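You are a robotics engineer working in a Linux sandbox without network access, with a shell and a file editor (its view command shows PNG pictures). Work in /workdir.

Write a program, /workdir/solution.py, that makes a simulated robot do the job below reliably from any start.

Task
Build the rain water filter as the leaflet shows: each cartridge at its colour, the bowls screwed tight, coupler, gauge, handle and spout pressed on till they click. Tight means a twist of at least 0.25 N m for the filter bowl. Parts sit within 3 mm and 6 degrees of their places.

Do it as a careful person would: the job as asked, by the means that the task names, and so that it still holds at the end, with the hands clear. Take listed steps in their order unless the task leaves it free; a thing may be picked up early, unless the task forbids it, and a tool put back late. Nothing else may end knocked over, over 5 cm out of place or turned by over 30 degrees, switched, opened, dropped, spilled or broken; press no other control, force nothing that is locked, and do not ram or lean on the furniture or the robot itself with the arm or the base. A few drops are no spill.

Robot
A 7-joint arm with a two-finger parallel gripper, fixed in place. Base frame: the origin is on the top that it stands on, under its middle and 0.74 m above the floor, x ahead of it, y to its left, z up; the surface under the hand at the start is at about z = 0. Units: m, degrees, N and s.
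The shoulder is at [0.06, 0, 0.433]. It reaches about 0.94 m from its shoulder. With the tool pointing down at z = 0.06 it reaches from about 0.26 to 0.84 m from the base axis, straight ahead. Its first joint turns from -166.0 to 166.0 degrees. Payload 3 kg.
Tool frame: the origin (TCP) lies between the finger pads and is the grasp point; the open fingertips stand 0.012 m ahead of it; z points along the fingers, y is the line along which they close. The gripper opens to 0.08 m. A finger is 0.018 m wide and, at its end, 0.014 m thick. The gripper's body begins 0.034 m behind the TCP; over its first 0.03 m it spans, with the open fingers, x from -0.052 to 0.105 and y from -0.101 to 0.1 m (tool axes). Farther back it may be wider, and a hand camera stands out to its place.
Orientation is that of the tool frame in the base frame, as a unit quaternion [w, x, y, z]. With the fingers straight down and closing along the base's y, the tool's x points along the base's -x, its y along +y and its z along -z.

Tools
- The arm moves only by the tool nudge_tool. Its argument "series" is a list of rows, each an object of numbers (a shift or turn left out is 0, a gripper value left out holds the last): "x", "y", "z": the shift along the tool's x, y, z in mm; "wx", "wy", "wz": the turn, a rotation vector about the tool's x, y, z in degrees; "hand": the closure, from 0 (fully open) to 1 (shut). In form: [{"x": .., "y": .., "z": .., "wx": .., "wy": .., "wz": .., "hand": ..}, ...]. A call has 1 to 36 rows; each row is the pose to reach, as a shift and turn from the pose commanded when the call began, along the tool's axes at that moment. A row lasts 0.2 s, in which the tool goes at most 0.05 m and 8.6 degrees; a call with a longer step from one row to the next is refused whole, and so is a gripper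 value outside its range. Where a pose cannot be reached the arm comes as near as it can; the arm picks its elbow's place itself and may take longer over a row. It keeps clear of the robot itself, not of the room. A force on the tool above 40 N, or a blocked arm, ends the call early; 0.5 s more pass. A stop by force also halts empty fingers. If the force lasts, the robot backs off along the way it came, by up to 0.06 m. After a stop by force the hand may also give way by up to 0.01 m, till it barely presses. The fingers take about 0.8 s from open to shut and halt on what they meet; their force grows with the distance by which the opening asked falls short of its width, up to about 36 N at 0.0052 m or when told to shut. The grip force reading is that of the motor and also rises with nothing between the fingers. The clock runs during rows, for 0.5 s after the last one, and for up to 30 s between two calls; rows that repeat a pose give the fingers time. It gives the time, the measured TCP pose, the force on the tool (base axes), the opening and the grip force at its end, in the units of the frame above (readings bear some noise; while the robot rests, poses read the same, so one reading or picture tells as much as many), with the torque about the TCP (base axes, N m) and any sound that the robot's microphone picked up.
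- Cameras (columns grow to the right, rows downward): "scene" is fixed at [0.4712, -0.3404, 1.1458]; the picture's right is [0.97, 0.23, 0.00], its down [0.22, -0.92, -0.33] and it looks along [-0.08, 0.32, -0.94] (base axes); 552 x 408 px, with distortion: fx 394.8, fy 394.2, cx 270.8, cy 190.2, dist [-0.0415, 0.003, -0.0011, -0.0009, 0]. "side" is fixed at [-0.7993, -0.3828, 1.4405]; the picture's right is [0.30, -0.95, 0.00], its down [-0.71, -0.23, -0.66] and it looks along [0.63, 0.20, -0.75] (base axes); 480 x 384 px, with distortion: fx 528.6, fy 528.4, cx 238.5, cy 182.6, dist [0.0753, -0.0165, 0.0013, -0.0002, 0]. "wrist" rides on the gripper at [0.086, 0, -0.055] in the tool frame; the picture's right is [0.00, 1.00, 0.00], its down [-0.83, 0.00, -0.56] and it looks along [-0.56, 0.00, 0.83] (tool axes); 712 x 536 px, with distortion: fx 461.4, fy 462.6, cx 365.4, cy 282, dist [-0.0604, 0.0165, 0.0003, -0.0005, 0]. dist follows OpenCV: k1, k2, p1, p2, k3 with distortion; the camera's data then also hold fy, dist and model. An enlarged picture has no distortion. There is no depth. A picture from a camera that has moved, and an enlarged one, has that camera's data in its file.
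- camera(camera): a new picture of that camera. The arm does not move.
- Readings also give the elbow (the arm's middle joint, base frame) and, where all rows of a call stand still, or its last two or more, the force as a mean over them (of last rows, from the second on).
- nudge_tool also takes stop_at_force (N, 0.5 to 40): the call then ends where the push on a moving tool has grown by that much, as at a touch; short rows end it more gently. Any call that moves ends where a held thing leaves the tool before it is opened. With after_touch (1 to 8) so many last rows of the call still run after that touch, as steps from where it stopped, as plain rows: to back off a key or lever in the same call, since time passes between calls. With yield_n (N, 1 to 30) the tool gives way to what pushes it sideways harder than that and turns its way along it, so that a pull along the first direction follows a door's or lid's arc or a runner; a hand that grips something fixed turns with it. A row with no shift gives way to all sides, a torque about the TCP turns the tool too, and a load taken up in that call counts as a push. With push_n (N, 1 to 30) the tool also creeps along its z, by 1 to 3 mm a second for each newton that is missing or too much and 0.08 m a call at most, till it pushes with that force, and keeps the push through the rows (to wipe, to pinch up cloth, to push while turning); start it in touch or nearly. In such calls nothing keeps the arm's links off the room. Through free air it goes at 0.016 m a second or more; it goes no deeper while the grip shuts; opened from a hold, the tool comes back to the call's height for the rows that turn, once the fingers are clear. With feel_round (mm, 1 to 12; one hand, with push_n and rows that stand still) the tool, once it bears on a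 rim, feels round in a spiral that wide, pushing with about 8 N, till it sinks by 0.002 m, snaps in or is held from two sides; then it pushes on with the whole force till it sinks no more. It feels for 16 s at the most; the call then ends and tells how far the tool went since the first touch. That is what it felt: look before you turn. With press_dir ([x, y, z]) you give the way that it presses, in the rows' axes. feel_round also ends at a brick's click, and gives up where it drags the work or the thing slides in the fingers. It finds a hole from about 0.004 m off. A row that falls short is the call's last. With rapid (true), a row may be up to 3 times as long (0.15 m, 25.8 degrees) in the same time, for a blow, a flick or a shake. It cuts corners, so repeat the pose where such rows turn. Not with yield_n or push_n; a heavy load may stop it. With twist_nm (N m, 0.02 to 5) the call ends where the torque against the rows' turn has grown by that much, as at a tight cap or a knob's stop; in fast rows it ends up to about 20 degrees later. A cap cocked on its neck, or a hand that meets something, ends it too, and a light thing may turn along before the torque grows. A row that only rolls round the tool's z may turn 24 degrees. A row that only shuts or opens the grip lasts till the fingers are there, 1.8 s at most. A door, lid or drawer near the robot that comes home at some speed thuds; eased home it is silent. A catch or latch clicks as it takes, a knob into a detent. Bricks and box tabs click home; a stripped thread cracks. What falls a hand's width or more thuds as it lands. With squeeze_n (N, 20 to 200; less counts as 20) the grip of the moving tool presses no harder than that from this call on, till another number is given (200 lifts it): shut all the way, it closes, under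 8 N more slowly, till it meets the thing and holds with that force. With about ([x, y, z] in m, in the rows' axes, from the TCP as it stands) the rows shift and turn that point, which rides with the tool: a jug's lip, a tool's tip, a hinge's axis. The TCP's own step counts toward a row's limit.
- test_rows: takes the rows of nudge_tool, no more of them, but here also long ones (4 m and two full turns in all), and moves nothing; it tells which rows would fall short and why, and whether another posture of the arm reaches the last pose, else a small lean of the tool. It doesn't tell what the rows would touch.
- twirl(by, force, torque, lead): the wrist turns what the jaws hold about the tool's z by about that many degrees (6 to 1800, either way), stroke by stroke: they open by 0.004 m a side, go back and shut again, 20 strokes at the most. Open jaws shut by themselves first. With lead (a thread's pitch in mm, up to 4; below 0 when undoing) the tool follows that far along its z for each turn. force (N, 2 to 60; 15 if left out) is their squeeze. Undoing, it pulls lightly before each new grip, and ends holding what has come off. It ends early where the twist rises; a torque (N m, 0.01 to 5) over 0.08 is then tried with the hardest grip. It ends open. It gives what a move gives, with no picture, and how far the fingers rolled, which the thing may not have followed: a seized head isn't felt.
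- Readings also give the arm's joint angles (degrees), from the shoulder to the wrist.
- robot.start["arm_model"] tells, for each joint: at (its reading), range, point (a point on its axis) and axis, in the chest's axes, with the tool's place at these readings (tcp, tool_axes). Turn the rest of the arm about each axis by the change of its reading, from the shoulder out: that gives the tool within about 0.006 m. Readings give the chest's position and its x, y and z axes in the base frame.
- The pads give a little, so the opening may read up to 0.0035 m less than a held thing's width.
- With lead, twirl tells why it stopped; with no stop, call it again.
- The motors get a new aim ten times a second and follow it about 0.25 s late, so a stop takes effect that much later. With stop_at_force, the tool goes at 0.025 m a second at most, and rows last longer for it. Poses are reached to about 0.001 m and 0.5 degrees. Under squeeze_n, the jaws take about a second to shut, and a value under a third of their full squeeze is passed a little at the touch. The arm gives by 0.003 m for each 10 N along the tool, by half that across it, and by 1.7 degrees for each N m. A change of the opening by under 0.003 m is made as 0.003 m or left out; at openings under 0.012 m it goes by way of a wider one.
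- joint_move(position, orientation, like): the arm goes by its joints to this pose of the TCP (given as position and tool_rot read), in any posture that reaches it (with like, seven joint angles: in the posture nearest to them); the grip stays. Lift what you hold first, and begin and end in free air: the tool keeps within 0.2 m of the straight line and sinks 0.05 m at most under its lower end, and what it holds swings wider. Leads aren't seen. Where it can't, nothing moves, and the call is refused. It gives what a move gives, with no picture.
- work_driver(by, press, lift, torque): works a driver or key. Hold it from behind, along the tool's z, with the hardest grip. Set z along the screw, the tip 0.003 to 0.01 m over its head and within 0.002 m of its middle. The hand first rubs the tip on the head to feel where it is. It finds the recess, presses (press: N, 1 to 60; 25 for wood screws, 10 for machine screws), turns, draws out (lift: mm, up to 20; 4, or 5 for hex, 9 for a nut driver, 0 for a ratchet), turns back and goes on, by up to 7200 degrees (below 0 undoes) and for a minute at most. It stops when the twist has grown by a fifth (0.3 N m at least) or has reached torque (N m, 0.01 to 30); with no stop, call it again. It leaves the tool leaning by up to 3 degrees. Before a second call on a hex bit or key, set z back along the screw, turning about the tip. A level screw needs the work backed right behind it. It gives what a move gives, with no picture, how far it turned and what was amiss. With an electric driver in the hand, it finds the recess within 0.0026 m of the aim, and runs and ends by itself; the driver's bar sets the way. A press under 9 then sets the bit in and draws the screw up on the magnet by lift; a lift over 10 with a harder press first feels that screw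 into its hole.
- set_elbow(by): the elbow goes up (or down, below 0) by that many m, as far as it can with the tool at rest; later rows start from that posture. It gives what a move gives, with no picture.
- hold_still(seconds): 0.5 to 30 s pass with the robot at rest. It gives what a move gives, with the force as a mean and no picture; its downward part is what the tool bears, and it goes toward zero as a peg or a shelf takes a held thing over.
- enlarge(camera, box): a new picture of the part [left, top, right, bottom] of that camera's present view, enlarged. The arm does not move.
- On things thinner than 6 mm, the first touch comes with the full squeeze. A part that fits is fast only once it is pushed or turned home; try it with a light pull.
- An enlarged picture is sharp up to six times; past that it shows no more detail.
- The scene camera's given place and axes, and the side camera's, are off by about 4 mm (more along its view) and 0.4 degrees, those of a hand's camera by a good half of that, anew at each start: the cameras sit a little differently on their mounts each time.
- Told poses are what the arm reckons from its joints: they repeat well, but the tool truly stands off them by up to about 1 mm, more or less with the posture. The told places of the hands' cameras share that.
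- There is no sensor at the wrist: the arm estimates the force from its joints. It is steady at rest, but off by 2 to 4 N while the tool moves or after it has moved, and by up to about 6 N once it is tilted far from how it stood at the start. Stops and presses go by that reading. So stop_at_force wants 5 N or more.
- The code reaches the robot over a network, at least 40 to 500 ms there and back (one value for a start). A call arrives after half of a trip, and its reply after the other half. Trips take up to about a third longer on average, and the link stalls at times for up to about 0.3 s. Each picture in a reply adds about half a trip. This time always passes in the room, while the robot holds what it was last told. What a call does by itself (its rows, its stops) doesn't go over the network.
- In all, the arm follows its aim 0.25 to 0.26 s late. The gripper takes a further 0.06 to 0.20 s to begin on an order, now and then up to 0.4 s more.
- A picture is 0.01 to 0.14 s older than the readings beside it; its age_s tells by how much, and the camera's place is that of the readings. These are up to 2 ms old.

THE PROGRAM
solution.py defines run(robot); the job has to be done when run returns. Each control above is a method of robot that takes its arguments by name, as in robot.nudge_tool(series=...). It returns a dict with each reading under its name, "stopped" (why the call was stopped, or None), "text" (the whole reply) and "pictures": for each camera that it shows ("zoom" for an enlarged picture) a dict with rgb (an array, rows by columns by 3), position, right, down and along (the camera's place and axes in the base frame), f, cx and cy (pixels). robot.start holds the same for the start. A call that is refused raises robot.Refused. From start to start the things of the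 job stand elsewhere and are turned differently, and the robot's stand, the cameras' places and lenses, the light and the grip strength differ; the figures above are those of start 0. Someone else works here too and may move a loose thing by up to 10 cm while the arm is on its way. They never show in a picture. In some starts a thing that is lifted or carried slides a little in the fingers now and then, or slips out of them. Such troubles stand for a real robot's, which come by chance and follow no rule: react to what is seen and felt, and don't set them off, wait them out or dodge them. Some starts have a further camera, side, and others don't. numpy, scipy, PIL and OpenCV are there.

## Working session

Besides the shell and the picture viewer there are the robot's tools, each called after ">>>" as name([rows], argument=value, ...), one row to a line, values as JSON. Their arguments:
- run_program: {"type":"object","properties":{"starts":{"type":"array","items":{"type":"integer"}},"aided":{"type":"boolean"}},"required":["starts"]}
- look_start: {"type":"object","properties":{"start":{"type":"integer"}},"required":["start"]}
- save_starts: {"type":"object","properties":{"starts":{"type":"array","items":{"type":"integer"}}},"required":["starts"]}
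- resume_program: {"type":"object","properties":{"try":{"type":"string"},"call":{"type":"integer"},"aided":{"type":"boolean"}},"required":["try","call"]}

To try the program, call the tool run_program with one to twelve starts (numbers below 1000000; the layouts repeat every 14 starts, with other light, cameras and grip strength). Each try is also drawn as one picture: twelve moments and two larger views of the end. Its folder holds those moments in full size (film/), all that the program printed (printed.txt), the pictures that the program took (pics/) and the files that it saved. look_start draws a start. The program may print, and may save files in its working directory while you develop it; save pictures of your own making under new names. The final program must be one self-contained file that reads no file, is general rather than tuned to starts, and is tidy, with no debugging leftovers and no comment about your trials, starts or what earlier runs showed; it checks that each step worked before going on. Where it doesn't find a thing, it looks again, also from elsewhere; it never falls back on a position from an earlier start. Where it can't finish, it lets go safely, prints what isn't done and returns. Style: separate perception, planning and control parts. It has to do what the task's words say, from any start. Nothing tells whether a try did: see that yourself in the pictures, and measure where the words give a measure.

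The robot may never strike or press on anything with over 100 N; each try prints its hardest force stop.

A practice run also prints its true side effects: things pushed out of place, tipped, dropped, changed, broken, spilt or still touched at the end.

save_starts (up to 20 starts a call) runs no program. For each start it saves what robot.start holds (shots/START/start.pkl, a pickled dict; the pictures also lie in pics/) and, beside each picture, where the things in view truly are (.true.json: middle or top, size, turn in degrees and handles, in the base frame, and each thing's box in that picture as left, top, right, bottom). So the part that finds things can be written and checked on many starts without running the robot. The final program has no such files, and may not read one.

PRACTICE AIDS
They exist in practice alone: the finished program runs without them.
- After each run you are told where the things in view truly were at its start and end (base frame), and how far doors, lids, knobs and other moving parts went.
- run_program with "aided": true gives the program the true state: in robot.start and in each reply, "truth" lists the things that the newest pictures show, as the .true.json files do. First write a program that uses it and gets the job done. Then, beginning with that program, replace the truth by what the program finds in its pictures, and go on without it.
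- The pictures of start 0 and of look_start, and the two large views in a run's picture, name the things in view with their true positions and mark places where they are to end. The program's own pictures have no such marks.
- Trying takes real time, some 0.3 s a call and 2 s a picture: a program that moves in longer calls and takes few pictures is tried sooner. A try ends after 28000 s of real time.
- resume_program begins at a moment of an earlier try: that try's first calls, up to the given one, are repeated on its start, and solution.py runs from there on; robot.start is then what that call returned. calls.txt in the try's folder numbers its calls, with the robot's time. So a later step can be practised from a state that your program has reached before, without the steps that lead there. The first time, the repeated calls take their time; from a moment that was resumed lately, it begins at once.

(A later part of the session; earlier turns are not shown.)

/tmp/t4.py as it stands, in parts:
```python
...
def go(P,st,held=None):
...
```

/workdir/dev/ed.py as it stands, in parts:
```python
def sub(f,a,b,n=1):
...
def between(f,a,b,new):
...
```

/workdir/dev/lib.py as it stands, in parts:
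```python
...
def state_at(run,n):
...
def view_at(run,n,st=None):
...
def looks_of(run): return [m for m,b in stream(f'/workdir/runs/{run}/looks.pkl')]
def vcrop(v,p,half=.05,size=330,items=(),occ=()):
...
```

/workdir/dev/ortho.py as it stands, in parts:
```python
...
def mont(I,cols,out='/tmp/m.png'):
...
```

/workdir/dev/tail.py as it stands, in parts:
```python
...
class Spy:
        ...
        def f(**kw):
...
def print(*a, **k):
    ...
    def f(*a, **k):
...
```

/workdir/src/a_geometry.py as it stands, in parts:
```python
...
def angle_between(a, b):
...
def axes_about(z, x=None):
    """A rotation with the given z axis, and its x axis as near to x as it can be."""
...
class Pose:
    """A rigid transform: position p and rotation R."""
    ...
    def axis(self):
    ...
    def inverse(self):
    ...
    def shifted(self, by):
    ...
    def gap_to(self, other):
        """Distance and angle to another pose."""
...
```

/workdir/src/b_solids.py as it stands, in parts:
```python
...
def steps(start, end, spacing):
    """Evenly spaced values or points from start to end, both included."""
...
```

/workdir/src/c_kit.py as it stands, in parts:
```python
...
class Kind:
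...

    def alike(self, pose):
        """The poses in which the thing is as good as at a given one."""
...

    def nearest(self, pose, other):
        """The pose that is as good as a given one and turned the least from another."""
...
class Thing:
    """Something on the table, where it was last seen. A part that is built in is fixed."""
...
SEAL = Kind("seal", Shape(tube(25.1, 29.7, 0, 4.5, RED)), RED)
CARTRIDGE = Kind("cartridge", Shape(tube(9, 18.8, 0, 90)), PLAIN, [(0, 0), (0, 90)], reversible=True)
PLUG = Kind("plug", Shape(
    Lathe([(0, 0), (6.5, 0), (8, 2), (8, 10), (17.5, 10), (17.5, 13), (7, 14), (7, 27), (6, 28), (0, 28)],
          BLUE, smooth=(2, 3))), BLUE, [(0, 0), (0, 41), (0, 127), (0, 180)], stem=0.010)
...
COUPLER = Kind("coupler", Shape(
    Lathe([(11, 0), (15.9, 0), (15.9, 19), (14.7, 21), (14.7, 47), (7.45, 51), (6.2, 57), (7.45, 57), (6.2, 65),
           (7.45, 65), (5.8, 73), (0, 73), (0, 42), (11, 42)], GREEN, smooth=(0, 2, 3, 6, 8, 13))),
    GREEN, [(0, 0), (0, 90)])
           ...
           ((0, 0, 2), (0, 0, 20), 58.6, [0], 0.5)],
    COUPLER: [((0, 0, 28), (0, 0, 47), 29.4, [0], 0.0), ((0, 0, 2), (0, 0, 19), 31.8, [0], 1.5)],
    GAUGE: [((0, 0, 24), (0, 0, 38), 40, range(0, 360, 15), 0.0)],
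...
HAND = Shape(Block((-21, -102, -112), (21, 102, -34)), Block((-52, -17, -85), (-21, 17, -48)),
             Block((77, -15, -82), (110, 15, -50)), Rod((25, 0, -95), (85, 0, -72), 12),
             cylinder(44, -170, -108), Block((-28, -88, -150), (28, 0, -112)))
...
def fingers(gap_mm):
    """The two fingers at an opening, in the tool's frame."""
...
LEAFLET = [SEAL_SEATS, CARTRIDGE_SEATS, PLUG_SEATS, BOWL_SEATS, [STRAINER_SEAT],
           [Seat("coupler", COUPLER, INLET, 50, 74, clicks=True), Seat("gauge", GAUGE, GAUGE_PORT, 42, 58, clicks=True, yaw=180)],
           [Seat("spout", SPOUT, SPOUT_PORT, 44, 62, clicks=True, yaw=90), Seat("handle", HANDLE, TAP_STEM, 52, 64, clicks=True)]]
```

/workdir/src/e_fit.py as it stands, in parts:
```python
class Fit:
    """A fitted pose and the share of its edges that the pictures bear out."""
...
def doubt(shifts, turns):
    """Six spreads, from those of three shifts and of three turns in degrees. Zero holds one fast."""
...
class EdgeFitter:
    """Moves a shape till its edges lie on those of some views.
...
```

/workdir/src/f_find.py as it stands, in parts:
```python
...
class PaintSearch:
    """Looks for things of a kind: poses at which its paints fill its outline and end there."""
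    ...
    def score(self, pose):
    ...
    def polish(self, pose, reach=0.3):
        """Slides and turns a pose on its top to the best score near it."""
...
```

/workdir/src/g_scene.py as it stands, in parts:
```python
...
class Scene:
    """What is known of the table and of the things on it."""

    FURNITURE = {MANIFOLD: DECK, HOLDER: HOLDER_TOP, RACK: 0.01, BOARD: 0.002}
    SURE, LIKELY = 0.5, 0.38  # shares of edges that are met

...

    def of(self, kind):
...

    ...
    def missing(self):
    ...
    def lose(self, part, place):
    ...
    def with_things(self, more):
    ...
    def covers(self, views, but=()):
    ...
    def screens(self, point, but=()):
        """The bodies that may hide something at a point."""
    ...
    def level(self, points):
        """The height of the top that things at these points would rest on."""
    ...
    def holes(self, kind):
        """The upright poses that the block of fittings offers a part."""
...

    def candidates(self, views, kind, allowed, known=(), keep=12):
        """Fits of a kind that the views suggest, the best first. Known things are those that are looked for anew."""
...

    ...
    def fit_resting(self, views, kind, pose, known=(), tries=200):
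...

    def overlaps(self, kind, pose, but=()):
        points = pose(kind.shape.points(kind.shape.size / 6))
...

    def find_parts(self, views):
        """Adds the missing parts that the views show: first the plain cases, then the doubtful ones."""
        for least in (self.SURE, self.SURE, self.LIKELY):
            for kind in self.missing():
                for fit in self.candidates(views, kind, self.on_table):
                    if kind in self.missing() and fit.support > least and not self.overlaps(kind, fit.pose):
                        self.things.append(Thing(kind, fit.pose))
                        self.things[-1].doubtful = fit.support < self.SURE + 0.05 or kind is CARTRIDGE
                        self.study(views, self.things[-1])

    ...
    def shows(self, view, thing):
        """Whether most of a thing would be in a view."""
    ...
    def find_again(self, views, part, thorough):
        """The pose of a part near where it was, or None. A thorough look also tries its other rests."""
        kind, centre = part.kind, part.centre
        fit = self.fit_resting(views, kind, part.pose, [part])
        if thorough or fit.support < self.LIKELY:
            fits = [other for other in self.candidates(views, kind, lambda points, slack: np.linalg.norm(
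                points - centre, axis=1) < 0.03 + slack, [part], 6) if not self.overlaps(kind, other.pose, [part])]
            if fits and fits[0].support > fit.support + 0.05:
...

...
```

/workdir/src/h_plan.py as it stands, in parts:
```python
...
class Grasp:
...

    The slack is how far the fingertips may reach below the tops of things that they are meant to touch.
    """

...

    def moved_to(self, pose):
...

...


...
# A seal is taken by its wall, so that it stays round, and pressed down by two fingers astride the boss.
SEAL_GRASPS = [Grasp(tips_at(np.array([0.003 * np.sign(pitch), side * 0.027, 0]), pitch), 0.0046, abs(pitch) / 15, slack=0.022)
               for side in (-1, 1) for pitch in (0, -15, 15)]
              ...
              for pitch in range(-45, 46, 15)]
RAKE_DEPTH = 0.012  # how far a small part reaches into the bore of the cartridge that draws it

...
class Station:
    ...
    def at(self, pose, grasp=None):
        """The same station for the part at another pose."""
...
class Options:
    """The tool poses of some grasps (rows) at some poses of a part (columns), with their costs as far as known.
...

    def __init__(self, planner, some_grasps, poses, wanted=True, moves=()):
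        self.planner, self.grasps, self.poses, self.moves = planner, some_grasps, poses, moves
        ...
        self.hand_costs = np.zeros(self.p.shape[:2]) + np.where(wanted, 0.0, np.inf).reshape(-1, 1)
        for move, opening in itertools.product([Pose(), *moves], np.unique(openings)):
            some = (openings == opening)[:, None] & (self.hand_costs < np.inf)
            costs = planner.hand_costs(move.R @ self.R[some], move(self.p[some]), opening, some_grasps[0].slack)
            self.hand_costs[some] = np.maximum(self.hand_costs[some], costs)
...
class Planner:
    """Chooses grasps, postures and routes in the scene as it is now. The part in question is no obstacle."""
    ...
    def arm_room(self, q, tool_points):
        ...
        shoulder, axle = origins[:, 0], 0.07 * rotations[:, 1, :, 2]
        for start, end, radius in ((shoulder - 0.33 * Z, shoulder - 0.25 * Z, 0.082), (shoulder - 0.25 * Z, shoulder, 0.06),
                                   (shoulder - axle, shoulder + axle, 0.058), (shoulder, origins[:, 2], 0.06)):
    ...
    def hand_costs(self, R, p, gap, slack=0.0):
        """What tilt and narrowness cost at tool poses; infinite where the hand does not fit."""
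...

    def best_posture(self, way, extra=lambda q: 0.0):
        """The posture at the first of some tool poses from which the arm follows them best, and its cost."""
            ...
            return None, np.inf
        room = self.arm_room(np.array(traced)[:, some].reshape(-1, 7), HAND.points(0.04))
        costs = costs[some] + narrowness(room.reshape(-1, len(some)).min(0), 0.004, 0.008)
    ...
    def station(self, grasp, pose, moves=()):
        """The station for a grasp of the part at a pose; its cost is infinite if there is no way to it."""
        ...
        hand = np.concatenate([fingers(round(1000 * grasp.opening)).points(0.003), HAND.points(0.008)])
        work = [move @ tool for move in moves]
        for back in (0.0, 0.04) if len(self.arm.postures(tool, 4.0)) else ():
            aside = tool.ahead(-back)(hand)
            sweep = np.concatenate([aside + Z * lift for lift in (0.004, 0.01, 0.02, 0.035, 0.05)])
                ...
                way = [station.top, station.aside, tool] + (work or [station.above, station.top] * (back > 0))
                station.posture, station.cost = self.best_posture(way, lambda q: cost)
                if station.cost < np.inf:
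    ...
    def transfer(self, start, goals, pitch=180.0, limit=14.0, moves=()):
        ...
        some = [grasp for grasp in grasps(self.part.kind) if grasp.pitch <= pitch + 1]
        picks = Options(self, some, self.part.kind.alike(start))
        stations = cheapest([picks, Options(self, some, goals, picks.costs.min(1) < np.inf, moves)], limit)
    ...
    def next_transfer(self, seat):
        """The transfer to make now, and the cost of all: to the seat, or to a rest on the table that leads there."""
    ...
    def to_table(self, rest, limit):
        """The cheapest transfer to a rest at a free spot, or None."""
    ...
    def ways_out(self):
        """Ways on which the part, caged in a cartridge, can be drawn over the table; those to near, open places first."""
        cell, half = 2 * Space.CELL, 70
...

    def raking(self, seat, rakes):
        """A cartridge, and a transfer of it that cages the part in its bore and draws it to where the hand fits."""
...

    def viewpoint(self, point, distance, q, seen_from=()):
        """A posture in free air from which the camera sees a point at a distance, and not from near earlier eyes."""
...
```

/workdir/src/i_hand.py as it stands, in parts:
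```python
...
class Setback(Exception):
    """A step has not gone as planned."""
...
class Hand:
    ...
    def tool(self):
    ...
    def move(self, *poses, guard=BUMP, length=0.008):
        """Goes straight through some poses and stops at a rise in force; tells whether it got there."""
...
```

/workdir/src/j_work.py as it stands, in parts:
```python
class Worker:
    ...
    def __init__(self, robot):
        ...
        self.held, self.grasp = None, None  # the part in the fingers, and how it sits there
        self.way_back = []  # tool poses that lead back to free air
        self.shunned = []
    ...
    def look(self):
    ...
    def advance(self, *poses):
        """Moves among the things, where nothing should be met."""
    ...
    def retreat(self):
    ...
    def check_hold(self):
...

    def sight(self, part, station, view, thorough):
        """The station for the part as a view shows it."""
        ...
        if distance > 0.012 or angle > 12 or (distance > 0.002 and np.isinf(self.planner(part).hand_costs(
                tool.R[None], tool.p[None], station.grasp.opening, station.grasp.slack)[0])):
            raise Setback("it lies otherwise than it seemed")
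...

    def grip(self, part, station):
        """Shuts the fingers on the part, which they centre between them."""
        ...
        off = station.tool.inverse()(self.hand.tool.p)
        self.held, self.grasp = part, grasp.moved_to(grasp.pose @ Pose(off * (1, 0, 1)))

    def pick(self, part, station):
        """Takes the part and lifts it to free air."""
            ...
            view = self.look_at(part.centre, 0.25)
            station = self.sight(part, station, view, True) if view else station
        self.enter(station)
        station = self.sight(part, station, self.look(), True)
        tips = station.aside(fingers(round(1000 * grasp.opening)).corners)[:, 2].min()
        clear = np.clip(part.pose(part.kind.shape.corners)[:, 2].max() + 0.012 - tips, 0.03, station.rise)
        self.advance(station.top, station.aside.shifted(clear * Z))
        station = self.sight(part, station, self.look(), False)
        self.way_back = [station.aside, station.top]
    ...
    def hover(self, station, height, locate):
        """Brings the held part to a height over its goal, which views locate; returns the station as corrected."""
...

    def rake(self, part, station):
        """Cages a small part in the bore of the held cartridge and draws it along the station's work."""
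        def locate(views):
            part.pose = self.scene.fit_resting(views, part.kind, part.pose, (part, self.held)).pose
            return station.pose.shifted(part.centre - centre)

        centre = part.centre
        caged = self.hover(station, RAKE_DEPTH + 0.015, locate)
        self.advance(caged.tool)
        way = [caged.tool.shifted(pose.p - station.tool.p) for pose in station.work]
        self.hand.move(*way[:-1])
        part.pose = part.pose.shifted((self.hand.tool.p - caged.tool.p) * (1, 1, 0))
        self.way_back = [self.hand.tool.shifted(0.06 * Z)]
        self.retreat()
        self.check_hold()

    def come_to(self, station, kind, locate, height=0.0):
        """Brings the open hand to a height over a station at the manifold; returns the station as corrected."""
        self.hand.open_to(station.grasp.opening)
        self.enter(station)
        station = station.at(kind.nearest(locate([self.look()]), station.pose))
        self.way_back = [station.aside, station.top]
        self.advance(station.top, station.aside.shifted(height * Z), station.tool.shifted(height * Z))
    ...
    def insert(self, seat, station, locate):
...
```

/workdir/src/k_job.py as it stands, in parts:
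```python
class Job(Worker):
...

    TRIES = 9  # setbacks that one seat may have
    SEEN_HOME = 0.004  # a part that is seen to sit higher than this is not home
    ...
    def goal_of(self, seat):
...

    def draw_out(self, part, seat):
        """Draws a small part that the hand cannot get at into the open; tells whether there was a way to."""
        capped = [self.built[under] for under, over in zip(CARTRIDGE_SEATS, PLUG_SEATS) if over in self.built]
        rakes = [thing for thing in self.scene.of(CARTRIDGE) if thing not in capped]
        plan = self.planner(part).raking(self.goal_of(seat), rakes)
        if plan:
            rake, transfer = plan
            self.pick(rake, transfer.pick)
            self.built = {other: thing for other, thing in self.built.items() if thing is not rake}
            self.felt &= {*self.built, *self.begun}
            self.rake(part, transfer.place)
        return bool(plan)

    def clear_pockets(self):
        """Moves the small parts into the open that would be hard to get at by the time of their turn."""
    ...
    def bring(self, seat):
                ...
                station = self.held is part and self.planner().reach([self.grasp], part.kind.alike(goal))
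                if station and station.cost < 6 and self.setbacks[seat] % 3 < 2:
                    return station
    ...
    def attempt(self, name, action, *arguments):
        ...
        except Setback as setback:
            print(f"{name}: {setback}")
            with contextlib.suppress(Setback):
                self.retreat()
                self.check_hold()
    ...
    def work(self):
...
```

```bash
cd /workdir && cat dev/ed.py && cat /tmp/t4.py && cat > /tmp/e.py <<'EOF'
exec(open('/workdir/dev/ed.py').read())
sub('c','''    COUPLER: [((0, 0, 28), (0, 0, 47), 29.4, [0], 0.0), ((0, 0, 2), (0, 0, 19), 31.8, [0], 1.5)],''',
'''    COUPLER: [((0, 0, 28), (0, 0, 47), 29.4, [0], 0.0), ((0, 0, 2), (0, 0, 19), 31.8, [0], 1.5),
              ((0, 0, 56), (0, 0, 72), 14.9, [0], 2.0)],''')
sub('h','''RAKE_DEPTH = 0.012  # how far a small part reaches into the bore of the cartridge that draws it''',
'''RAKE_ABOVE, RAKE_BELOW = 0.006, 0.012  # where the coupler's mouth is, from the top of a part, as it comes and as it draws''')
sub('h','abs(pitch) / 15, slack=0.022)','abs(pitch) / 15, slack=0.003)')
sub('h','''        for start, end, radius in ((shoulder - 0.33 * Z, shoulder - 0.25 * Z, 0.082), (shoulder - 0.25 * Z, shoulder, 0.06),''',
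'''        for start, end, radius in ((shoulder - 0.28 * Z, shoulder - 0.27 * Z, 0.088), (shoulder - 0.25 * Z, shoulder, 0.06),''')
sub('h','''    def best_posture(self, way, extra=lambda q: 0.0):''','''    def best_posture(self, way, extra=lambda q: 0.0, carried=np.zeros((0, 3))):''')
sub('h','''.reshape(-1, 7), HAND.points(0.04))''','''.reshape(-1, 7), np.concatenate([HAND.points(0.04), carried]))''')
sub('h','''        work = [move @ tool for move in moves]
''','''        work = [move @ tool for move in moves]
        carried = np.concatenate([fingers(round(1000 * grasp.opening)).corners, grasp.pose.inverse()(shape.points(shape.size / 2))])
''')
sub('h','self.best_posture(way, lambda q: cost)','self.best_posture(way, lambda q: cost, carried)')
sub('h','caged in a cartridge, can','caged in the coupler, can')
between('h','    def raking(self','    def viewpoint(','''    def raking(self, seat, rake):
        """A transfer of the coupler, with work that cages the part in its bore and draws it to where the hand fits.

        The coupler comes down at the end of the way out, and goes back along that till it is over the part.
        """
        kind, start = self.part.kind, self.part.pose
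        points = start(kind.shape.points(0.002))
        over = Pose(points[points[:, 2] > points[:, 2].max() - 0.002].mean(0) + Z * RAKE_ABOVE)
        planner = Planner(self.arm, self.scene, rake, self.shunned, self.part)
        for way in itertools.islice(self.ways_out(), 6):
            if way and self.transfer(start.shifted(way[-1]), kind.alike(seat), 90, 6.0):
                back = [shift - way[-1] for a, b in zip([0 * Z] + way, way) for shift in steps(a, b, 0.03)[:-1]]
                shifts = back[::-1] + [shift - Z * (RAKE_ABOVE + RAKE_BELOW) for shift in back + [0 * Z]]
                transfer = planner.transfer(rake.pose, rake.kind.alike(over.shifted(way[-1])), 90, moves=list(map(Pose, shifts)))
                if transfer:
                    return transfer
        return None

''')
between('j','    def rake(self','    def come_to(','''    def rake(self, part, station):
        """Cages a small part in the bore of the held coupler and draws it along the station's work."""
        def locate(views):
            fit = self.scene.fit_resting(views, part.kind, part.pose, (part, self.held))
            part.pose = fit.pose if fit.support > Scene.SURE else part.pose
            return station.pose.shifted(part.centre - centre)

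        centre = part.centre
        entry = self.hover(station, 0.0, locate)
        way = [entry.tool.shifted(pose.p - station.tool.p) for pose in station.work]
        way_in, way_out = way[:len(way) // 2], way[len(way) // 2:]
        for pose in way_in + way_out[:1]:
            self.way_back.insert(0, self.hand.tool)
            self.advance(pose)
        self.hand.move(*way_out[1:], length=0.004)
        part.pose = part.pose.shifted((self.hand.tool.p - way_out[0].p) * (1, 1, 0))
        left = way_in[:int(np.argmin([pose.gap_to(self.hand.tool)[0] for pose in way_out[::-1]]))]
        self.way_back = [self.hand.tool.shifted(Z * (RAKE_ABOVE + RAKE_BELOW)), *left[::-1], entry.tool, entry.above]
        self.retreat()
        self.check_hold()

''')
between('k','    def draw_out(self','    def clear_pockets(','''    def draw_out(self, part, seat):
        """Draws a small part that the hand cannot get at into the open; tells whether there was a way to."""
        for rake in self.scene.of(COUPLER):
            transfer = self.planner(part).raking(self.goal_of(seat), rake)
            if transfer:
                self.pick(rake, transfer.pick)
                self.rake(part, transfer.place)
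                return True
        return False

''')
EOF
python /tmp/e.py
```

```text
def sub(f,a,b,n=1):
    f='/workdir/src/'+[x for x in __import__('os').listdir('/workdir/src') if x.startswith(f)][0] if '/' not in f else f
    s=open(f).read(); assert s.count(a)>=1,(f,a); open(f,'w').write(s.replace(a,b,n))
def between(f,a,b,new):
    f='/workdir/src/'+[x for x in __import__('os').listdir('/workdir/src') if x.startswith(f)][0] if '/' not in f else f
    s=open(f).read(); i=s.index(a); j=s.index(b,i+1) if b else len(s); open(f,'w').write(s[:i]+new+s[j:])
exec(open('/workdir/dev/lib.py').read())
arm=Arm(pickle.load(open('/workdir/shots/0/start.pkl','rb')))
tl=lambda st:angle_between(st.tool.axis,-Z)
def go(P,st,held=None):
    global q,s
    t=time.time(); pts=hand_points()
    if held: pts=np.concatenate([pts,st.grasp.pose.inverse()(held.kind.shape.points(.012))])
    r=P.route(q,st.posture,pts); s+=('' if r and len(r)<3 else '{%s}'%(r and len(r)))+('{%.0fs}'%(time.time()-t) if time.time()-t>3 else '')
    if not r: pickle.dump((q,st.posture,pts,[(t.kind.name,t.pose.p,t.pose.R) for t in S.things if t is not held],S.table),open('/tmp/nr%d_%d.pkl'%(i,len(s)),'wb'))
    q=st.posture
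for i in map(int,sys.argv[1:]):
    S=true_scene(i); s=''; T0=time.time(); q=np.array([36.5,-6.5,3.1,137.3,.5,49.2,39.3]); seats=seats_of(S.manifold.pose)
    for part in S.of(PLUG):
        P=Planner(arm,S,part)
        if P.next_transfer(seats[6][1])[1]>5:
            t=time.time(); r=P.raking(seats[6][1]); s+=' rake(%d,%d)'%tuple(part.pose.p[:2]*1000)
            if r:
                tr=r[1]; d=tr.place.work[-2].p-tr.place.tool.p; s+='%.1f(%.0f)>%s[%.0fs]'%(tr.cost,tl(tr.place),(d[:2]*1000).round(),time.time()-t); part.pose=part.pose.shifted(d)
            else: s+='FAIL'
    for k,seat in seats:
        part=[t for t in S.of(k) if not t.fixed]; part=min(part,key=lambda t:np.linalg.norm(t.centre-seat.p)) if k is not CARTRIDGE else [t for t in part if t.name.startswith(['mesh','sed','carb'][3-len(part)])][0]
        s+=' '+k.name[:3]; goal=seat.shifted(Z*.018) if k is SEAL else seat
        for step in range(3):
            t=time.time(); P=Planner(arm,S,part); tr,c=P.next_transfer(goal)
            if tr is None: s+=':FAIL(%d,%d)'%tuple(part.pose.p[:2]*1000); break
            s+=':%.1f'%tr.cost+('(%.0f>%.0f)'%(tl(tr.pick),tl(tr.place)) if tl(tr.pick)+tl(tr.place)>5 else '')+('[%.0fs]'%(time.time()-t) if time.time()-t>4 else '')
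            go(Planner(arm,S),tr.pick); go(P,tr.place,part); part.pose=tr.place.pose
            if np.linalg.norm(part.pose.p-goal.p)<1e-6: break
        part.pose=seat; part.fixed=True
        if k is SEAL: st=Planner(arm,S,part).reach(SEAL_PRESSES,SEAL.alike(seat)); s+='+%.1f(%.0f)'%(st.cost,tl(st)) if st else '+FAIL'
        if k is BOWL: st=Planner(arm,S,part).screwing(seat); s+='+%.1f(%.0f)/%d'%(st.cost,tl(st),15*len(st.work)) if st else '+FAIL'
    print(i,s,'%.0fs'%(time.time()-T0),flush=True)
```

```bash
cd /workdir && python - <<'EOF'
s=open('/tmp/t4.py').read()
s=s.replace("r=P.raking(seats[6][1]);","r=P.raking(seats[6][1],S.of(COUPLER)[0]);").replace("tr=r[1]; d=tr.place.work[-2].p-tr.place.tool.p;","tr=r; d=(tr.place.tool.p-tr.place.work[len(tr.place.work)//2].p)*[1,1,0]; go(Planner(arm,S),tr.pick); go(Planner(arm,S,S.of(COUPLER)[0]),tr.place,S.of(COUPLER)[0]); s+='w%.0f'%(1000*tr.pick.grasp.width);").replace("[1]>5:","[1]>5.5:")
s=s.replace("        P=Planner(arm,S,part)\n        if P.next_transfer(seats[6][1])[1]>5.5:","        P=Planner(arm,S,part)\n        if Planner(arm,S.with_things([Thing(k,p,True) for k,p in seats[3:6]]),part).next_transfer(seats[7][1])[1]>5.5:\n            tr=P.to_table(PLUG.rests[0],4.0)\n            if tr: s+=' move(%d,%d)%.1f'%(*part.pose.p[:2]*1000,tr.cost); part.pose=tr.place.pose; continue")
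open('/workdir/dev/t4.py','w').write(s)
EOF
export OMP_NUM_THREADS=1; (python dev/t4.py 0 2 4 9 > /tmp/a.txt 2>&1 &) ; python dev/t4.py 6 8 12 10 > /tmp/b.txt 2>&1; sleep 20; cat /tmp/a.txt /tmp/b.txt
```

```text
0  rake(172,25)w155.4(60)>[80. 84.][2s] sea:FAIL(502,-13)+0.4(0) sea:FAIL(424,-68)+0.6(15) sea:FAIL(580,41)+0.9(30) car:0.0 car:0.4(15>15) car:1.4(30>30){3} plu:2.4{3} plu:0.9(15>15) plu:1.6(30>30) bow:0.2+1.5(0)/150 bow:3.0(15>75){3}+2.1(0)/150 bow:4.1(33>60)+4.3(0)/105 str:1.1(15>15) cou:1.5(30>30) gau:4.5(15>15):0.5{4} spo:3.9(60>60)[17s] han:3.6(45>45) 56s
2  rake(141,-165)w292.1(45)>[128.  16.][3s] sea:FAIL(348,173)+0.8(30) sea:FAIL(332,80)+2.0(0) sea:FAIL(364,267)+2.5(15) car:0.7(30>30){3} car:1.6(45>45) car:2.3(45>45){3} plu:1.5(30>30){4} plu:3.3(30>30) plu:4.8(75>75)[5s] bow:2.4(15>75){3}+3.7(30)/105 bow:2.8(30>60)+7.4(15)/45 bow:2.3(15>75){5}+7.7(15)/45 str:0.8 cou:1.3(30>30){3}{3} gau:3.7(15>15){3}{4} spo:FAIL(181,-351) han:3.4(45>45){3} 68s
4  move(239,68)4.0 rake(181,27)w294.6(30)>[68. 88.][3s] sea:FAIL(512,45)+0.5(0) sea:FAIL(445,-23)+0.7(15) sea:FAIL(378,-90)+0.9(30) car:0.1{3} car:0.5(15>15){3} car:1.1(30>30){3} plu:2.4 plu:1.4(15>15) plu:1.5(30>30) bow:0.3+1.5(0)/150 bow:3.1(45>45)+2.1(0)/150 bow:4.6(15>90){3}+4.3(0)/105 str:0.8 cou:1.3(15>15) gau:4.2{3}{4} spo:3.8(60>60) han:3.5(45>45) 38s
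6  rake(181,-69)w293.9(30)>[  84. -104.][4s] rake(190,40){3}{6}w293.6(30)>[60. 72.][2s] sea:FAIL(562,24)+0.5(0) sea:FAIL(497,-45)+0.7(15) sea:FAIL(432,-115)+0.9(30) car:0.1{3} car:0.5(15>15){3} car:0.9(30>30){3} plu:2.4 plu:5.2 plu:2.8(30>30) bow:2.2(30>60){3}+1.5(0)/150 bow:3.1(15>75)+2.1(0)/150 bow:1.0(15>15){3}:2.3(15>75){3}+4.2(0)/105 str:6.4(5>60){3} cou:1.2(30>30){4} gau:1.8{3}{3}:1.0{3} spo:3.9(60>60)[17s]{3} han:3.6(45>45) 65s
8  rake(187,6)w154.7(60)>[ 52. 124.][2s] sea:FAIL(562,20)+0.4(0) sea:FAIL(481,-29)+0.7(15) sea:FAIL(400,-79)+0.9(30) car:0.0 car:0.5(15>15) car:1.0(30>30){3} plu:2.5 plu:2.7(30>30) plu:1.9(30>30) bow:2.4(15>75){3}+1.5(0)/150 bow:2.5(45>45){3}+2.1(0)/150 bow:3.4(15>90){3}+4.3(0)/105 str:0.6 cou:1.5(30>30) gau:1.8{3}{3}:0.6{3} spo:4.0(60>60) han:3.7(45>45) 35s
12  rake(168,-72)w155.8(60)>[ 60. -48.][2s] sea:FAIL(526,25)+0.4(0) sea:FAIL(462,-45)+0.7(15) sea:FAIL(398,-115)+0.9(30) car:0.1 car:0.5(15>15) car:0.9(30>30) plu:2.2 plu:1.8(30>30) plu:7.2(15>15){3} bow:2.3(15>75){3}{3}+1.3(0)/105 bow:2.5(45>45)+2.1(0)/150 bow:4.7(33>75){3}+4.3(0)/105 str:0.9{3} cou:1.5(30>30){3} gau:3.2(15>15){3}{3}:1.0{3} spo:3.8(60>60){3}{4} han:3.6(45>45) 39s
10  sea:FAIL(572,-323)+0.5(0) sea:FAIL(477,-332)+0.4(0) sea:FAIL(383,-341)+0.5(0) car:0.0 car:0.1{3} car:0.4{3} plu:0.6 plu:3.1(11>30){3}{3} plu:0.3 bow:2.7(30>60)+1.3(0)/150 bow:1.2:2.8(45>45){4}+1.4(0)/150 bow:2.2(45>45)+1.5(0)/150 str:2.3(15>15) cou:1.3(30>30) gau:2.6(45>45){3}:0.5{3} spo:2.8(30>30) han:3.2(45>45) 20s
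```

```bash
cd /workdir && cat > /tmp/e.py <<'EOF'
exec(open('/workdir/dev/ed.py').read())
sub('h','abs(pitch) / 15, slack=0.003)','abs(pitch) / 15, slack=0.022)')
sub('h','''    The slack is how far the fingertips may reach below the tops of things that they are meant to touch.''',
'''    The slack is how far the fingertips may reach below the tops of things that they are meant to touch at a seat.''')
sub('h','''            costs = planner.hand_costs(move.R @ self.R[some], move(self.p[some]), opening, some_grasps[0].slack)''',
'''            costs = planner.hand_costs(move.R @ self.R[some], move(self.p[some]), opening, slack)''')
sub('h','''        for move, opening in itertools.product([Pose(), *moves], np.unique(openings)):''',
'''        slack = min(some_grasps[0].slack, slack)
        for move, opening in itertools.product([Pose(), *moves], np.unique(openings)):''')
sub('h','poses, wanted=True, moves=()):','poses, wanted=True, moves=(), slack=np.inf):')
sub('h','picks = Options(self, some, self.part.kind.alike(start))','picks = Options(self, some, self.part.kind.alike(start), slack=PICK_SLACK)')
sub('h','RAKE_ABOVE, RAKE_BELOW =','PICK_SLACK = 0.003\nRAKE_ABOVE, RAKE_BELOW =')
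sub('j','station.grasp.opening, station.grasp.slack)[0])','station.grasp.opening, min(station.grasp.slack, PICK_SLACK))[0])')
between('g','    def candidates(','    def overlaps(','''    def candidates(self, views, kind, allowed, known=(), keep=12, leaning=False):
        """Fits of a kind that the views suggest, the best first. Known things are those that are looked for anew."""
        seeds = self.holes(kind) + [thing.pose for thing in known]
        seeds = [pose for pose in seeds if allowed(pose(kind.shape.centre)[None], 0.0)[0]]
        search = PaintSearch(kind, self.covers(views, known), self.random)
        poses = [pose for score, pose in search.run(allowed, self.level, seeds, keep) if score > 0.25]
        for centre in [pose(kind.shape.centre) for pose in poses if kind is PLUG]:
            if all(pose.axis[2] < 0.99 or np.linalg.norm(pose(kind.shape.centre) - centre) > 0.01 for pose in poses):
                poses.append(search.polish(Pose([*centre[:2], *self.level(centre[None])]))[1])
        fits = [self.fit_resting(views, kind, pose, known) for pose in poses]
        if leaning and all(fit.support < self.PLAIN_TO_SEE for fit in fits):
            fits += [self.fit_leaning(views, kind, pose, known) for pose in poses[:4]]
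        return sorted((fit for fit in fits if fit.support > self.LIKELY), key=lambda fit: -(
            fit.support + 0.5 * search.score(fit.pose)[0] + 0.1 * (fit.pose.axis[2] > 0.99)))

    def settled(self, kind, pose):
        """A pose, brought to rest on the top beneath it or in a hole of that, if it nearly does."""
        over = pose(kind.shape.points(kind.shape.size / 20))[:, 2].min() - self.level(pose(kind.shape.centre)[None])[0]
        over = min(over, over + kind.stem, key=abs)
        return pose.shifted(-Z * over) if abs(over) < 0.004 else pose

    def fit_resting(self, views, kind, pose, known=(), tries=200):
        """A fit near a pose. One that is a rest of the part stays so."""
        if kind.leans(pose):
            spread = doubt(0.002, 3)
        else:
            pose = self.settled(kind, pose)
            spread = doubt((0.002, 0.002, 0.0003), (0.5, 0.5, 4) if abs(pose.axis[2]) < 0.99 else (0, 0, 4 * (not kind.round)))
        return EdgeFitter(views, kind.shape, pose, spread, screens=self.screens(pose.p, known)).run(tries)

    def fit_leaning(self, views, kind, pose, known=()):
        """A fit, about a resting pose, of a part that may lean on something. Its freedom counts against it."""
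        frame = Pose(pose(kind.shape.centre), axes_about(pose(kind.shape.centre) - views[-1].pose.p))
        spread = doubt((0.0025, 0.0025, 0.008), 12)
        fit = EdgeFitter(views, kind.shape, pose, spread, frame, self.screens(pose.p, known)).run(6000)
        sunk = fit.pose(kind.shape.points(kind.shape.size / 20))[:, 2].min() < -0.004
        return Fit(fit.pose, fit.support - 0.12 if kind.leans(fit.pose) and not sunk else 0.0)

''')
sub('g','''    SURE, LIKELY = 0.5, 0.38  # shares''','''    PLAIN_TO_SEE, SURE, LIKELY = 0.62, 0.5, 0.38  # shares''')
sub('c','''    def alike(self, pose):''','''    def leans(self, pose):
        """Whether a pose is none of the rests, nor upright."""
        if self.round:
            return all(abs(angle_between(pose.axis * way, Z) - angle_between(rest.axis, Z)) > 2.0
                       for rest in self.rests for way in (1, -1)[:1 + self.reversible])
        return all(angle_between((pose @ twin).R[2], up) > 2.0 for twin in self.twins for up in [Z] + [rest.R[2] for rest in self.rests])

    def alike(self, pose):''')
EOF
python /tmp/e.py; sed -n 108,122p runs/030_start27/log.txt | cut -c1-150;  sed -n 66,80p runs/030_start27/log.txt | cut -c1-150
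cat > /tmp/t6.py <<'EOF'
exec(open('/workdir/dev/lib.py').read())
run='030_start27'; L=looks_of(run); print(L[-45:])
EOF
python /tmp/t6.py
```

```text
 219  422 press limit 30.0 load [ 1.9 -2.1 32.3] over floor 6.1
 224  434 correction manifold [ 0.18 -0.57 -0.03] [-0.03  0.04 -0.02]
 224  434 height_at seal -0.2
 224  434 ===== seal 1
 230  440 enter cost 0.1 tilt 0 w 5 pitch 0 p [394. 238.  12.] q [ 35.  13.  -0. 153.   0.  14.  75.]
 231  441 find_again seal [420.1 258.1   0.3] d [ 8.9 -0.3  0.1] tilt 0
 233  445 find_again seal None
 233  445 >> seal 1: it is not where it was
 234  448 ===== seal 1
 236  450 study seal [420. 258.   2.] doubt False shade 0.00
 236  450 find_parts missing []
 238  453 enter cost 0.1 tilt 0 w 5 pitch 0 p [420. 231.  12.] q [ 32.  15.   1. 150.  -1.  15.  35.]
 239  454 find_again seal [420.  258.8   0.5] d [-0.3  0.7  0.5] tilt 0
 241  458 find_again seal None
 241  458 >> seal 1: it is not where it was
 129  269 >> seal 2: the arm stopped on its way: the held thing left the tool; the commanded pose is now the measured one
 129  269 ===== seal 2
 132  273 find_parts missing ['seal']
 134  277 study seal [410. 258.   2.] doubt True shade 0.00
 134  277 find_parts missing []
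 136  279 find_again seal [411.2 258.4   0.2] d [1.1 0.1 0.1] tilt 0
 136  279 study seal [411. 258.   2.] doubt False shade 0.00
 139  284 enter cost 0.1 tilt 0 w 5 pitch 0 p [388. 259.  28.] q [ 36.  14.   2. 152.  -2.  14.  11.]
 140  285 find_again seal [372.9 292.2  15.9] d [-2.2  9.2  0.1] tilt 0
 142  289 find_again seal [372.8 292.2  16.2] d [-0.1  0.1  0.3] tilt 0
 144  291 nudge_tool STOP stopped in row 5: the force on the tool changed by as much as was aske None F [2.1, 1.0, 2.0] p [0.3851, 0.269, 0.03]
 146  294 shut gap 3.1 force 33.0
 151  307 refused joint_move it found no way there; nothing moved
 155  311 enter cost 1.6 tilt 0 w 5 pitch 0 p [215. 147.  70.] q [ 23.  11.  29. 159. 153. -12.  79.]
 156  312 fit_held seal 0.86 d [ 4.5  0.7 -0.8] [-4.  11.1  0.8]
[93, 113, 120, 122, 132, 134, 136, 140, 142, 156, 165, 169, 173, 175, 188, 190, 195, 208, 224, 231, 233, 236, 239, 241, 244, 247, 249, 252, 255, 257, 260, 263, 265, 268, 271, 273, 276, 279, 281, 284, 287, 289, 292, 295, 297]
```

```bash
cd /workdir && cat > /tmp/t6.py <<'EOF'
exec(open('/workdir/dev/lib.py').read())
run='030_start27'; ims=[]
for ns in ([134],[136],[231],[233],[231,233],[239],[241],[239,241],[247,249],[140,142]):
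    st=state_at(run,ns[-1]); V=[view_at(run,n,st) for n in ns]; S=st['scene']
    seals=[t for t in S.of(SEAL) if not t.fixed]; c=np.array([.42,.258,0]) if ns[0]!=140 else np.array([.373,.292,0])
    part=min(seals,key=lambda t:np.linalg.norm(t.centre-c))
    if np.linalg.norm(part.centre-c)>.03: part=Thing(SEAL,Pose(c)); S.things.append(part)
    t=time.time(); F=S.candidates(V,SEAL,lambda p,s:np.linalg.norm(p-c,axis=1)<.03+s,[part],6,True)
    print(ns,'flat %.2f'%S.fit_resting(V,SEAL,part.pose,[part]).support,[('%.2f'%f.support,(f.pose.p*1000).round(1).tolist(),f.pose.axis.round(2).tolist()) for f in F[:2]],'%.1fs'%(time.time()-t))
    ims.append(vcrop(V[-1],c,half=.06,size=380,items=[(SEAL.shape,f.pose) for f in F[:1]]))
mont(ims,4)
EOF
OMP_NUM_THREADS=1 python /tmp/t6.py
```

```text
[134] flat 0.40 [('0.59', [409.6, 258.3, -0.1], [0.0, -0.0, 1.0]), ('0.66', [412.4, 259.4, 10.4], [0.3, -0.2, 0.93])] 0.4s
[136] flat 0.39 [] 0.2s
[231] flat 0.27 [('0.70', [419.4, 258.4, 3.9], [0.12, -0.02, 0.99]), ('0.59', [420.1, 258.1, 0.3], [0.0, -0.0, 1.0])] 0.5s
[233] flat 0.35 [('0.77', [419.8, 258.2, 3.5], [0.12, -0.02, 0.99])] 0.6s
[231, 233] flat 0.44 [('0.74', [419.6, 258.3, 3.8], [0.12, -0.03, 0.99]), ('0.45', [420.2, 258.2, 0.3], [0.0, -0.0, 1.0])] 1.1s
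[239] flat 0.58 [] 0.2s
[241] flat 0.36 [] 0.2s
[239, 241] flat 0.44 [] 0.4s
[247, 249] flat 0.42 [] 0.4s
[140, 142] flat 0.69 [('0.68', [372.8, 292.2, 16.2], [0.0, 0.0, 1.0])] 0.6s
```

View /tmp/m.png

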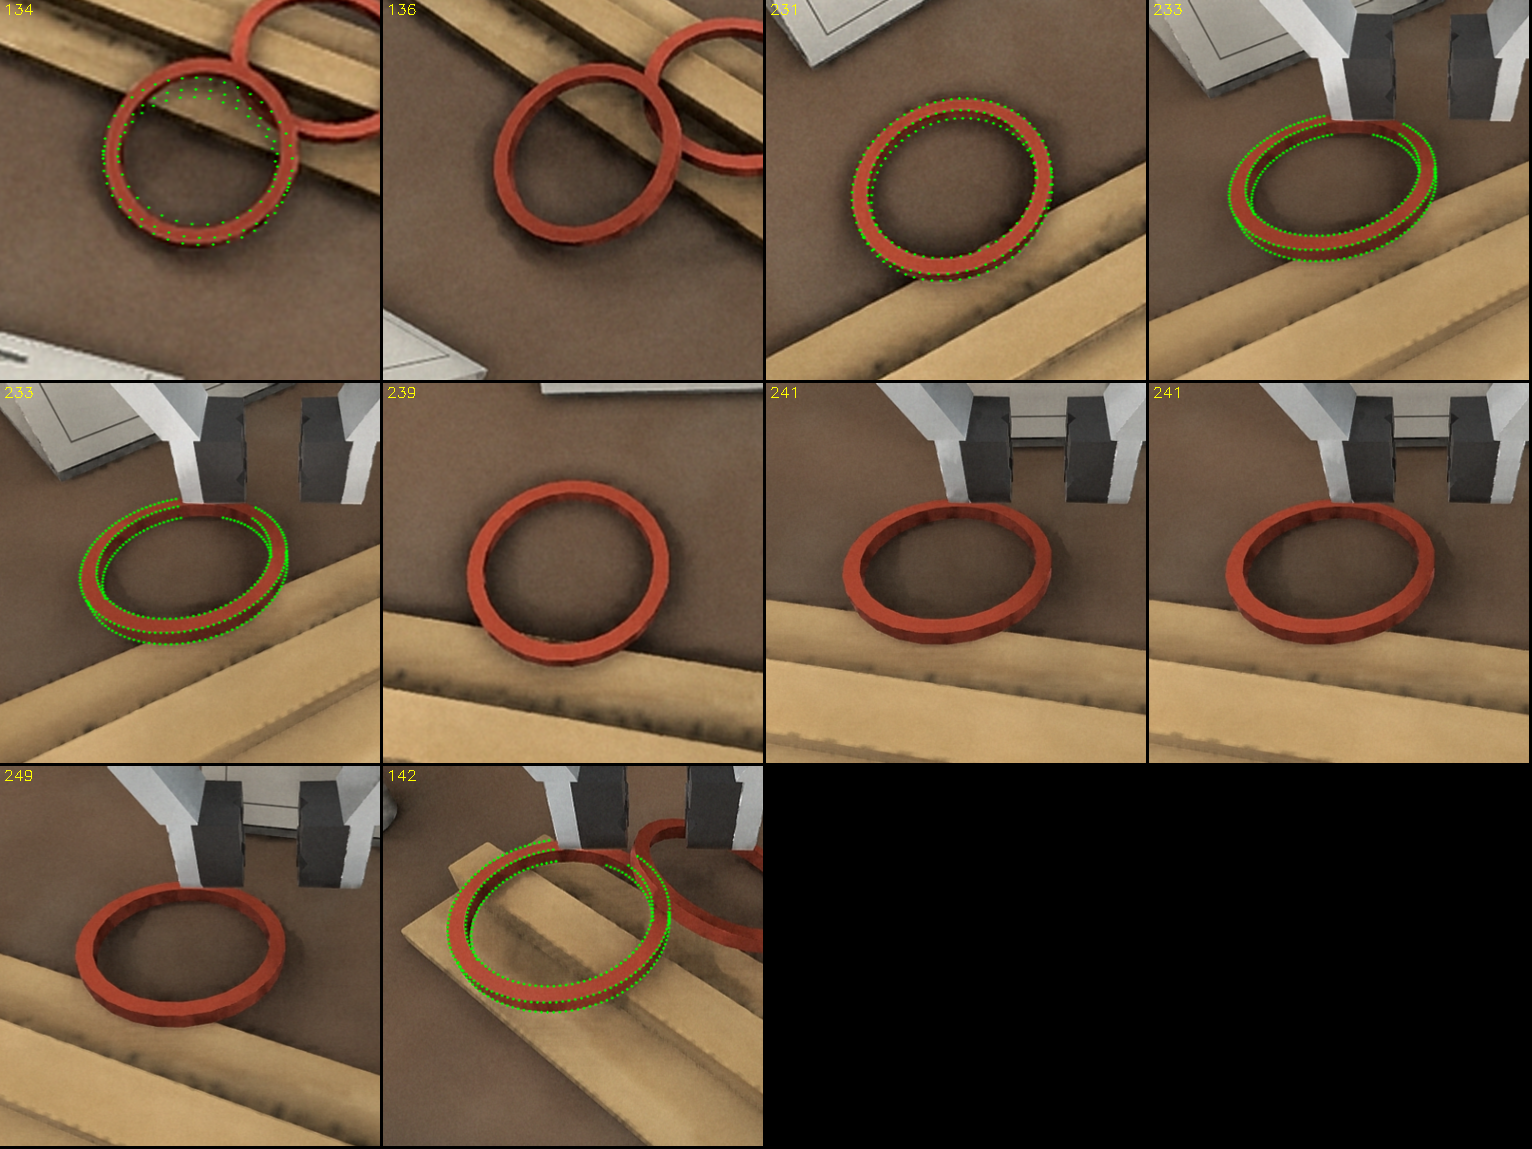

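```bash
cd /workdir && cat > /tmp/e.py <<'EOF'
exec(open('/workdir/dev/ed.py').read())
sub('g','''        poses = [pose for score, pose in search.run(allowed, self.level, seeds, keep) if score > 0.25]
''','''        found = search.run(allowed, self.level, seeds, keep)
        poses = [pose for score, pose in found if score > 0.25]
''')
sub('g','''known) for pose in poses[:4]]''','''known)
                     for pose in [thing.pose for thing in known] + [pose for _, pose in found[:4]]]''')
sub('g','''0.1 * (fit.pose.axis[2] > 0.99)))''','''0.1 * (fit.pose.axis[2] > 0.99 or kind.leans(fit.pose))))''')
sub('g','''        for least in (self.SURE, self.SURE, self.LIKELY):
            for kind in self.missing():
                for fit in self.candidates(views, kind, self.on_table):''','''        for least, leaning in ((self.SURE, False), (self.SURE, False), (self.LIKELY, False), (self.SURE, True)):
            for kind in self.missing():
                for fit in self.candidates(views, kind, self.on_table, leaning=leaning):''')
sub('g','''fit.support < self.SURE + 0.05 or kind is CARTRIDGE''','''fit.support < self.SURE + 0.05 or kind is CARTRIDGE or leaning''')
sub('g','''        if thorough or fit.support < self.LIKELY:''','''        if thorough or fit.support < self.SURE:''')
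sub('g','''[part], 6) if not''','''[part], 6, True) if not''')
sub('g','''        """The pose of a part near where it was, or None. A thorough look also tries its other rests."""''','''        """The pose of a part near where it was, or None. A thorough look also tries other ways for it to lie."""''')
between('j','    def sight(self','    def grip(','''    def sight(self, part, station, views):
        """The station for the part as some views show it, the newest last."""
        views = [view for view in views if self.scene.shows(view, part)]
        if not views:
            return station
        pose = self.scene.find_again(views, part, len(views) == 1)
        if pose is None:
            self.scene.lose(part, part.centre)
            raise Setback("it is not where it was")
        part.pose = pose
        pose = part.kind.nearest(pose, station.pose)
        distance, angle = pose.gap_to(station.pose)
        tool, grasp = pose @ station.grasp.pose, station.grasp
        if distance > 0.012 or angle > 12 or (distance > 0.002 and np.isinf(self.planner(part).hand_costs(
                tool.R[None], tool.p[None], grasp.opening, min(grasp.slack, PICK_SLACK))[0])):
            raise Setback("it lies otherwise than it seemed")
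        return station.at(pose)

''')
sub('j','station = self.sight(part, station, view, True) if view else station','station = self.sight(part, station, [view] if view else [])')
sub('j','''        station = self.sight(part, station, self.look(), True)
''','''        first = self.look()
        station = self.sight(part, station, [first])
''')
sub('j','self.sight(part, station, self.look(), False)','self.sight(part, station, [first, self.look()])')
EOF
python /tmp/e.py; OMP_NUM_THREADS=1 python /tmp/t6.py
```

```text
[134] flat 0.40 [('0.66', [412.4, 259.4, 10.4], [0.3, -0.2, 0.93]), ('0.68', [412.8, 259.4, 10.9], [0.3, -0.21, 0.93])] 0.6s
[136] flat 0.39 [('0.70', [413.1, 259.7, 11.8], [0.3, -0.22, 0.93])] 0.3s
[231] flat 0.27 [('0.71', [419.4, 258.4, 3.9], [0.12, -0.02, 0.99]), ('0.70', [419.4, 258.4, 3.9], [0.12, -0.02, 0.99])] 0.7s
[233] flat 0.35 [('0.77', [419.8, 258.2, 3.5], [0.12, -0.02, 0.99]), ('0.77', [419.8, 258.2, 3.6], [0.12, -0.02, 0.99])] 0.9s
[231, 233] flat 0.44 [('0.74', [419.6, 258.3, 3.8], [0.12, -0.03, 0.99]), ('0.74', [419.6, 258.3, 3.8], [0.12, -0.03, 0.99])] 1.5s
[239] flat 0.58 [('0.71', [419.2, 258.4, 4.2], [0.12, -0.02, 0.99])] 0.4s
[241] flat 0.36 [('0.77', [419.3, 258.6, 3.5], [0.12, -0.02, 0.99])] 0.5s
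[239, 241] flat 0.44 [('0.74', [419.5, 258.6, 3.3], [0.11, -0.02, 0.99])] 0.9s
[247, 249] flat 0.42 [('0.74', [418.8, 258.5, 3.9], [0.12, -0.02, 0.99])] 0.8s
[140, 142] flat 0.69 [('0.68', [372.8, 292.2, 16.2], [0.0, 0.0, 1.0])] 0.5s
```

```bash
cd /workdir && cat > /tmp/e.py <<'EOF'
exec(open('/workdir/dev/ed.py').read())
sub('j','''        self.way_back = []  # tool''','''        self.strikes = 0  # the setbacks since the fingers last shut on something
        self.way_back = []  # tool''')
sub('j','''        self.held, self.grasp = part, grasp.moved_to(grasp.pose @ Pose(off * (1, 0, 1)))''','''        self.held, self.grasp, self.strikes = part, grasp.moved_to(grasp.pose @ Pose(off * (1, 0, 1))), 0''')
sub('k','station.cost < 6 and self.setbacks[seat] % 3 < 2:','station.cost < 6 and self.strikes < 3:')
sub('k','''            print(f"{name}: {setback}")
''','''            print(f"{name}: {setback}")
            self.strikes += 1
''')
sub('k','TRIES = 9','TRIES = 12')
EOF
python /tmp/e.py; cat > /tmp/x.py <<'EOF'
_bp=Planner.best_posture
Planner.best_posture=lambda s,way,extra=lambda q:0.0,carried=None: _bp(s,way,extra)
_rw=Planner.room_on_way
def _work(s):
    s.attempt('survey',s.survey)
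    for k in range(2):
        if s.attempt('spout',s.build,LEAFLET[-1][0]): break
Job.work=_work
EOF
python dev/build.py dev extra=/tmp/x.py
```

```text
(no output)
```

>>> run_program(starts=[31])

```text
start 31: the program ran to its end; ended at 294 s after 137 calls; force stops 0; side effects: wf spout is still touched; picture: runs/035_start31/film.png
truly, at the start (base frame, m): bowl seal middle [0.347, 0.209, 0.018], turned -92.0 degrees; mesh cartridge middle [0.306, 0.388, 0.045], turned 124.0 degrees; cartridge plug middle [0.237, -0.136, 0.014], turned 172.0 degrees; bowl seal middle [0.344, 0.114, 0.018], turned -92.0 degrees; sediment cartridge middle [0.303, 0.494, 0.045], turned -170.0 degrees; cartridge plug middle [0.407, -0.221, 0.014], turned -176.0 degrees; bowl seal middle [0.341, 0.019, 0.018], turned -92.0 degrees; carbon cartridge middle [0.136, 0.398, 0.045], turned 122.0 degrees; cartridge plug middle [0.363, -0.344, 0.014], turned -120.0 degrees; inlet strainer middle [0.318, -0.068, 0.014], turned 28.0 degrees; filter bowl middle [-0.034, 0.501, 0.029], turned 101.0 degrees; filter bowl middle [0.206, 0.481, 0.065], turned -69.0 degrees; filter bowl middle [0.251, 0.637, 0.029], turned 51.0 degrees; hose coupler middle [0.231, -0.242, 0.062], turned -111.0 degrees; pressure gauge middle [0.151, -0.279, 0.028], turned -111.0 degrees; tap handle middle [0.13, -0.337, 0.041], turned -111.0 degrees
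truly, at the end (base frame, m): bowl seal middle [0.347, 0.209, 0.018], turned -92.0 degrees; mesh cartridge middle [0.306, 0.388, 0.045], turned 124.0 degrees; cartridge plug middle [0.237, -0.136, 0.014], turned 172.0 degrees; bowl seal middle [0.344, 0.114, 0.018], turned -92.0 degrees; sediment cartridge middle [0.303, 0.494, 0.045], turned -170.0 degrees; cartridge plug middle [0.407, -0.221, 0.014], turned -176.0 degrees; bowl seal middle [0.341, 0.019, 0.018], turned -92.0 degrees; carbon cartridge middle [0.136, 0.398, 0.045], turned 122.0 degrees; cartridge plug middle [0.363, -0.344, 0.014], turned -120.0 degrees; inlet strainer middle [0.318, -0.068, 0.014], turned 28.0 degrees; filter bowl middle [-0.034, 0.501, 0.029], turned 101.0 degrees; filter bowl middle [0.206, 0.481, 0.065], turned -69.0 degrees; filter bowl middle [0.251, 0.637, 0.029], turned 51.0 degrees; hose coupler middle [0.231, -0.242, 0.062], turned -111.0 degrees; pressure gauge middle [0.151, -0.279, 0.028], turned -111.0 degrees; tap handle middle [0.13, -0.337, 0.041], turned -111.0 degrees
spout: no way there
Not done: seal 1, seal 2, seal 3, cartridge 1, cartridge 2, cartridge 3, plug 1, plug 2, plug 3, bowl 1, bowl 2, bowl 3, strainer, coupler, gauge, handle
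```

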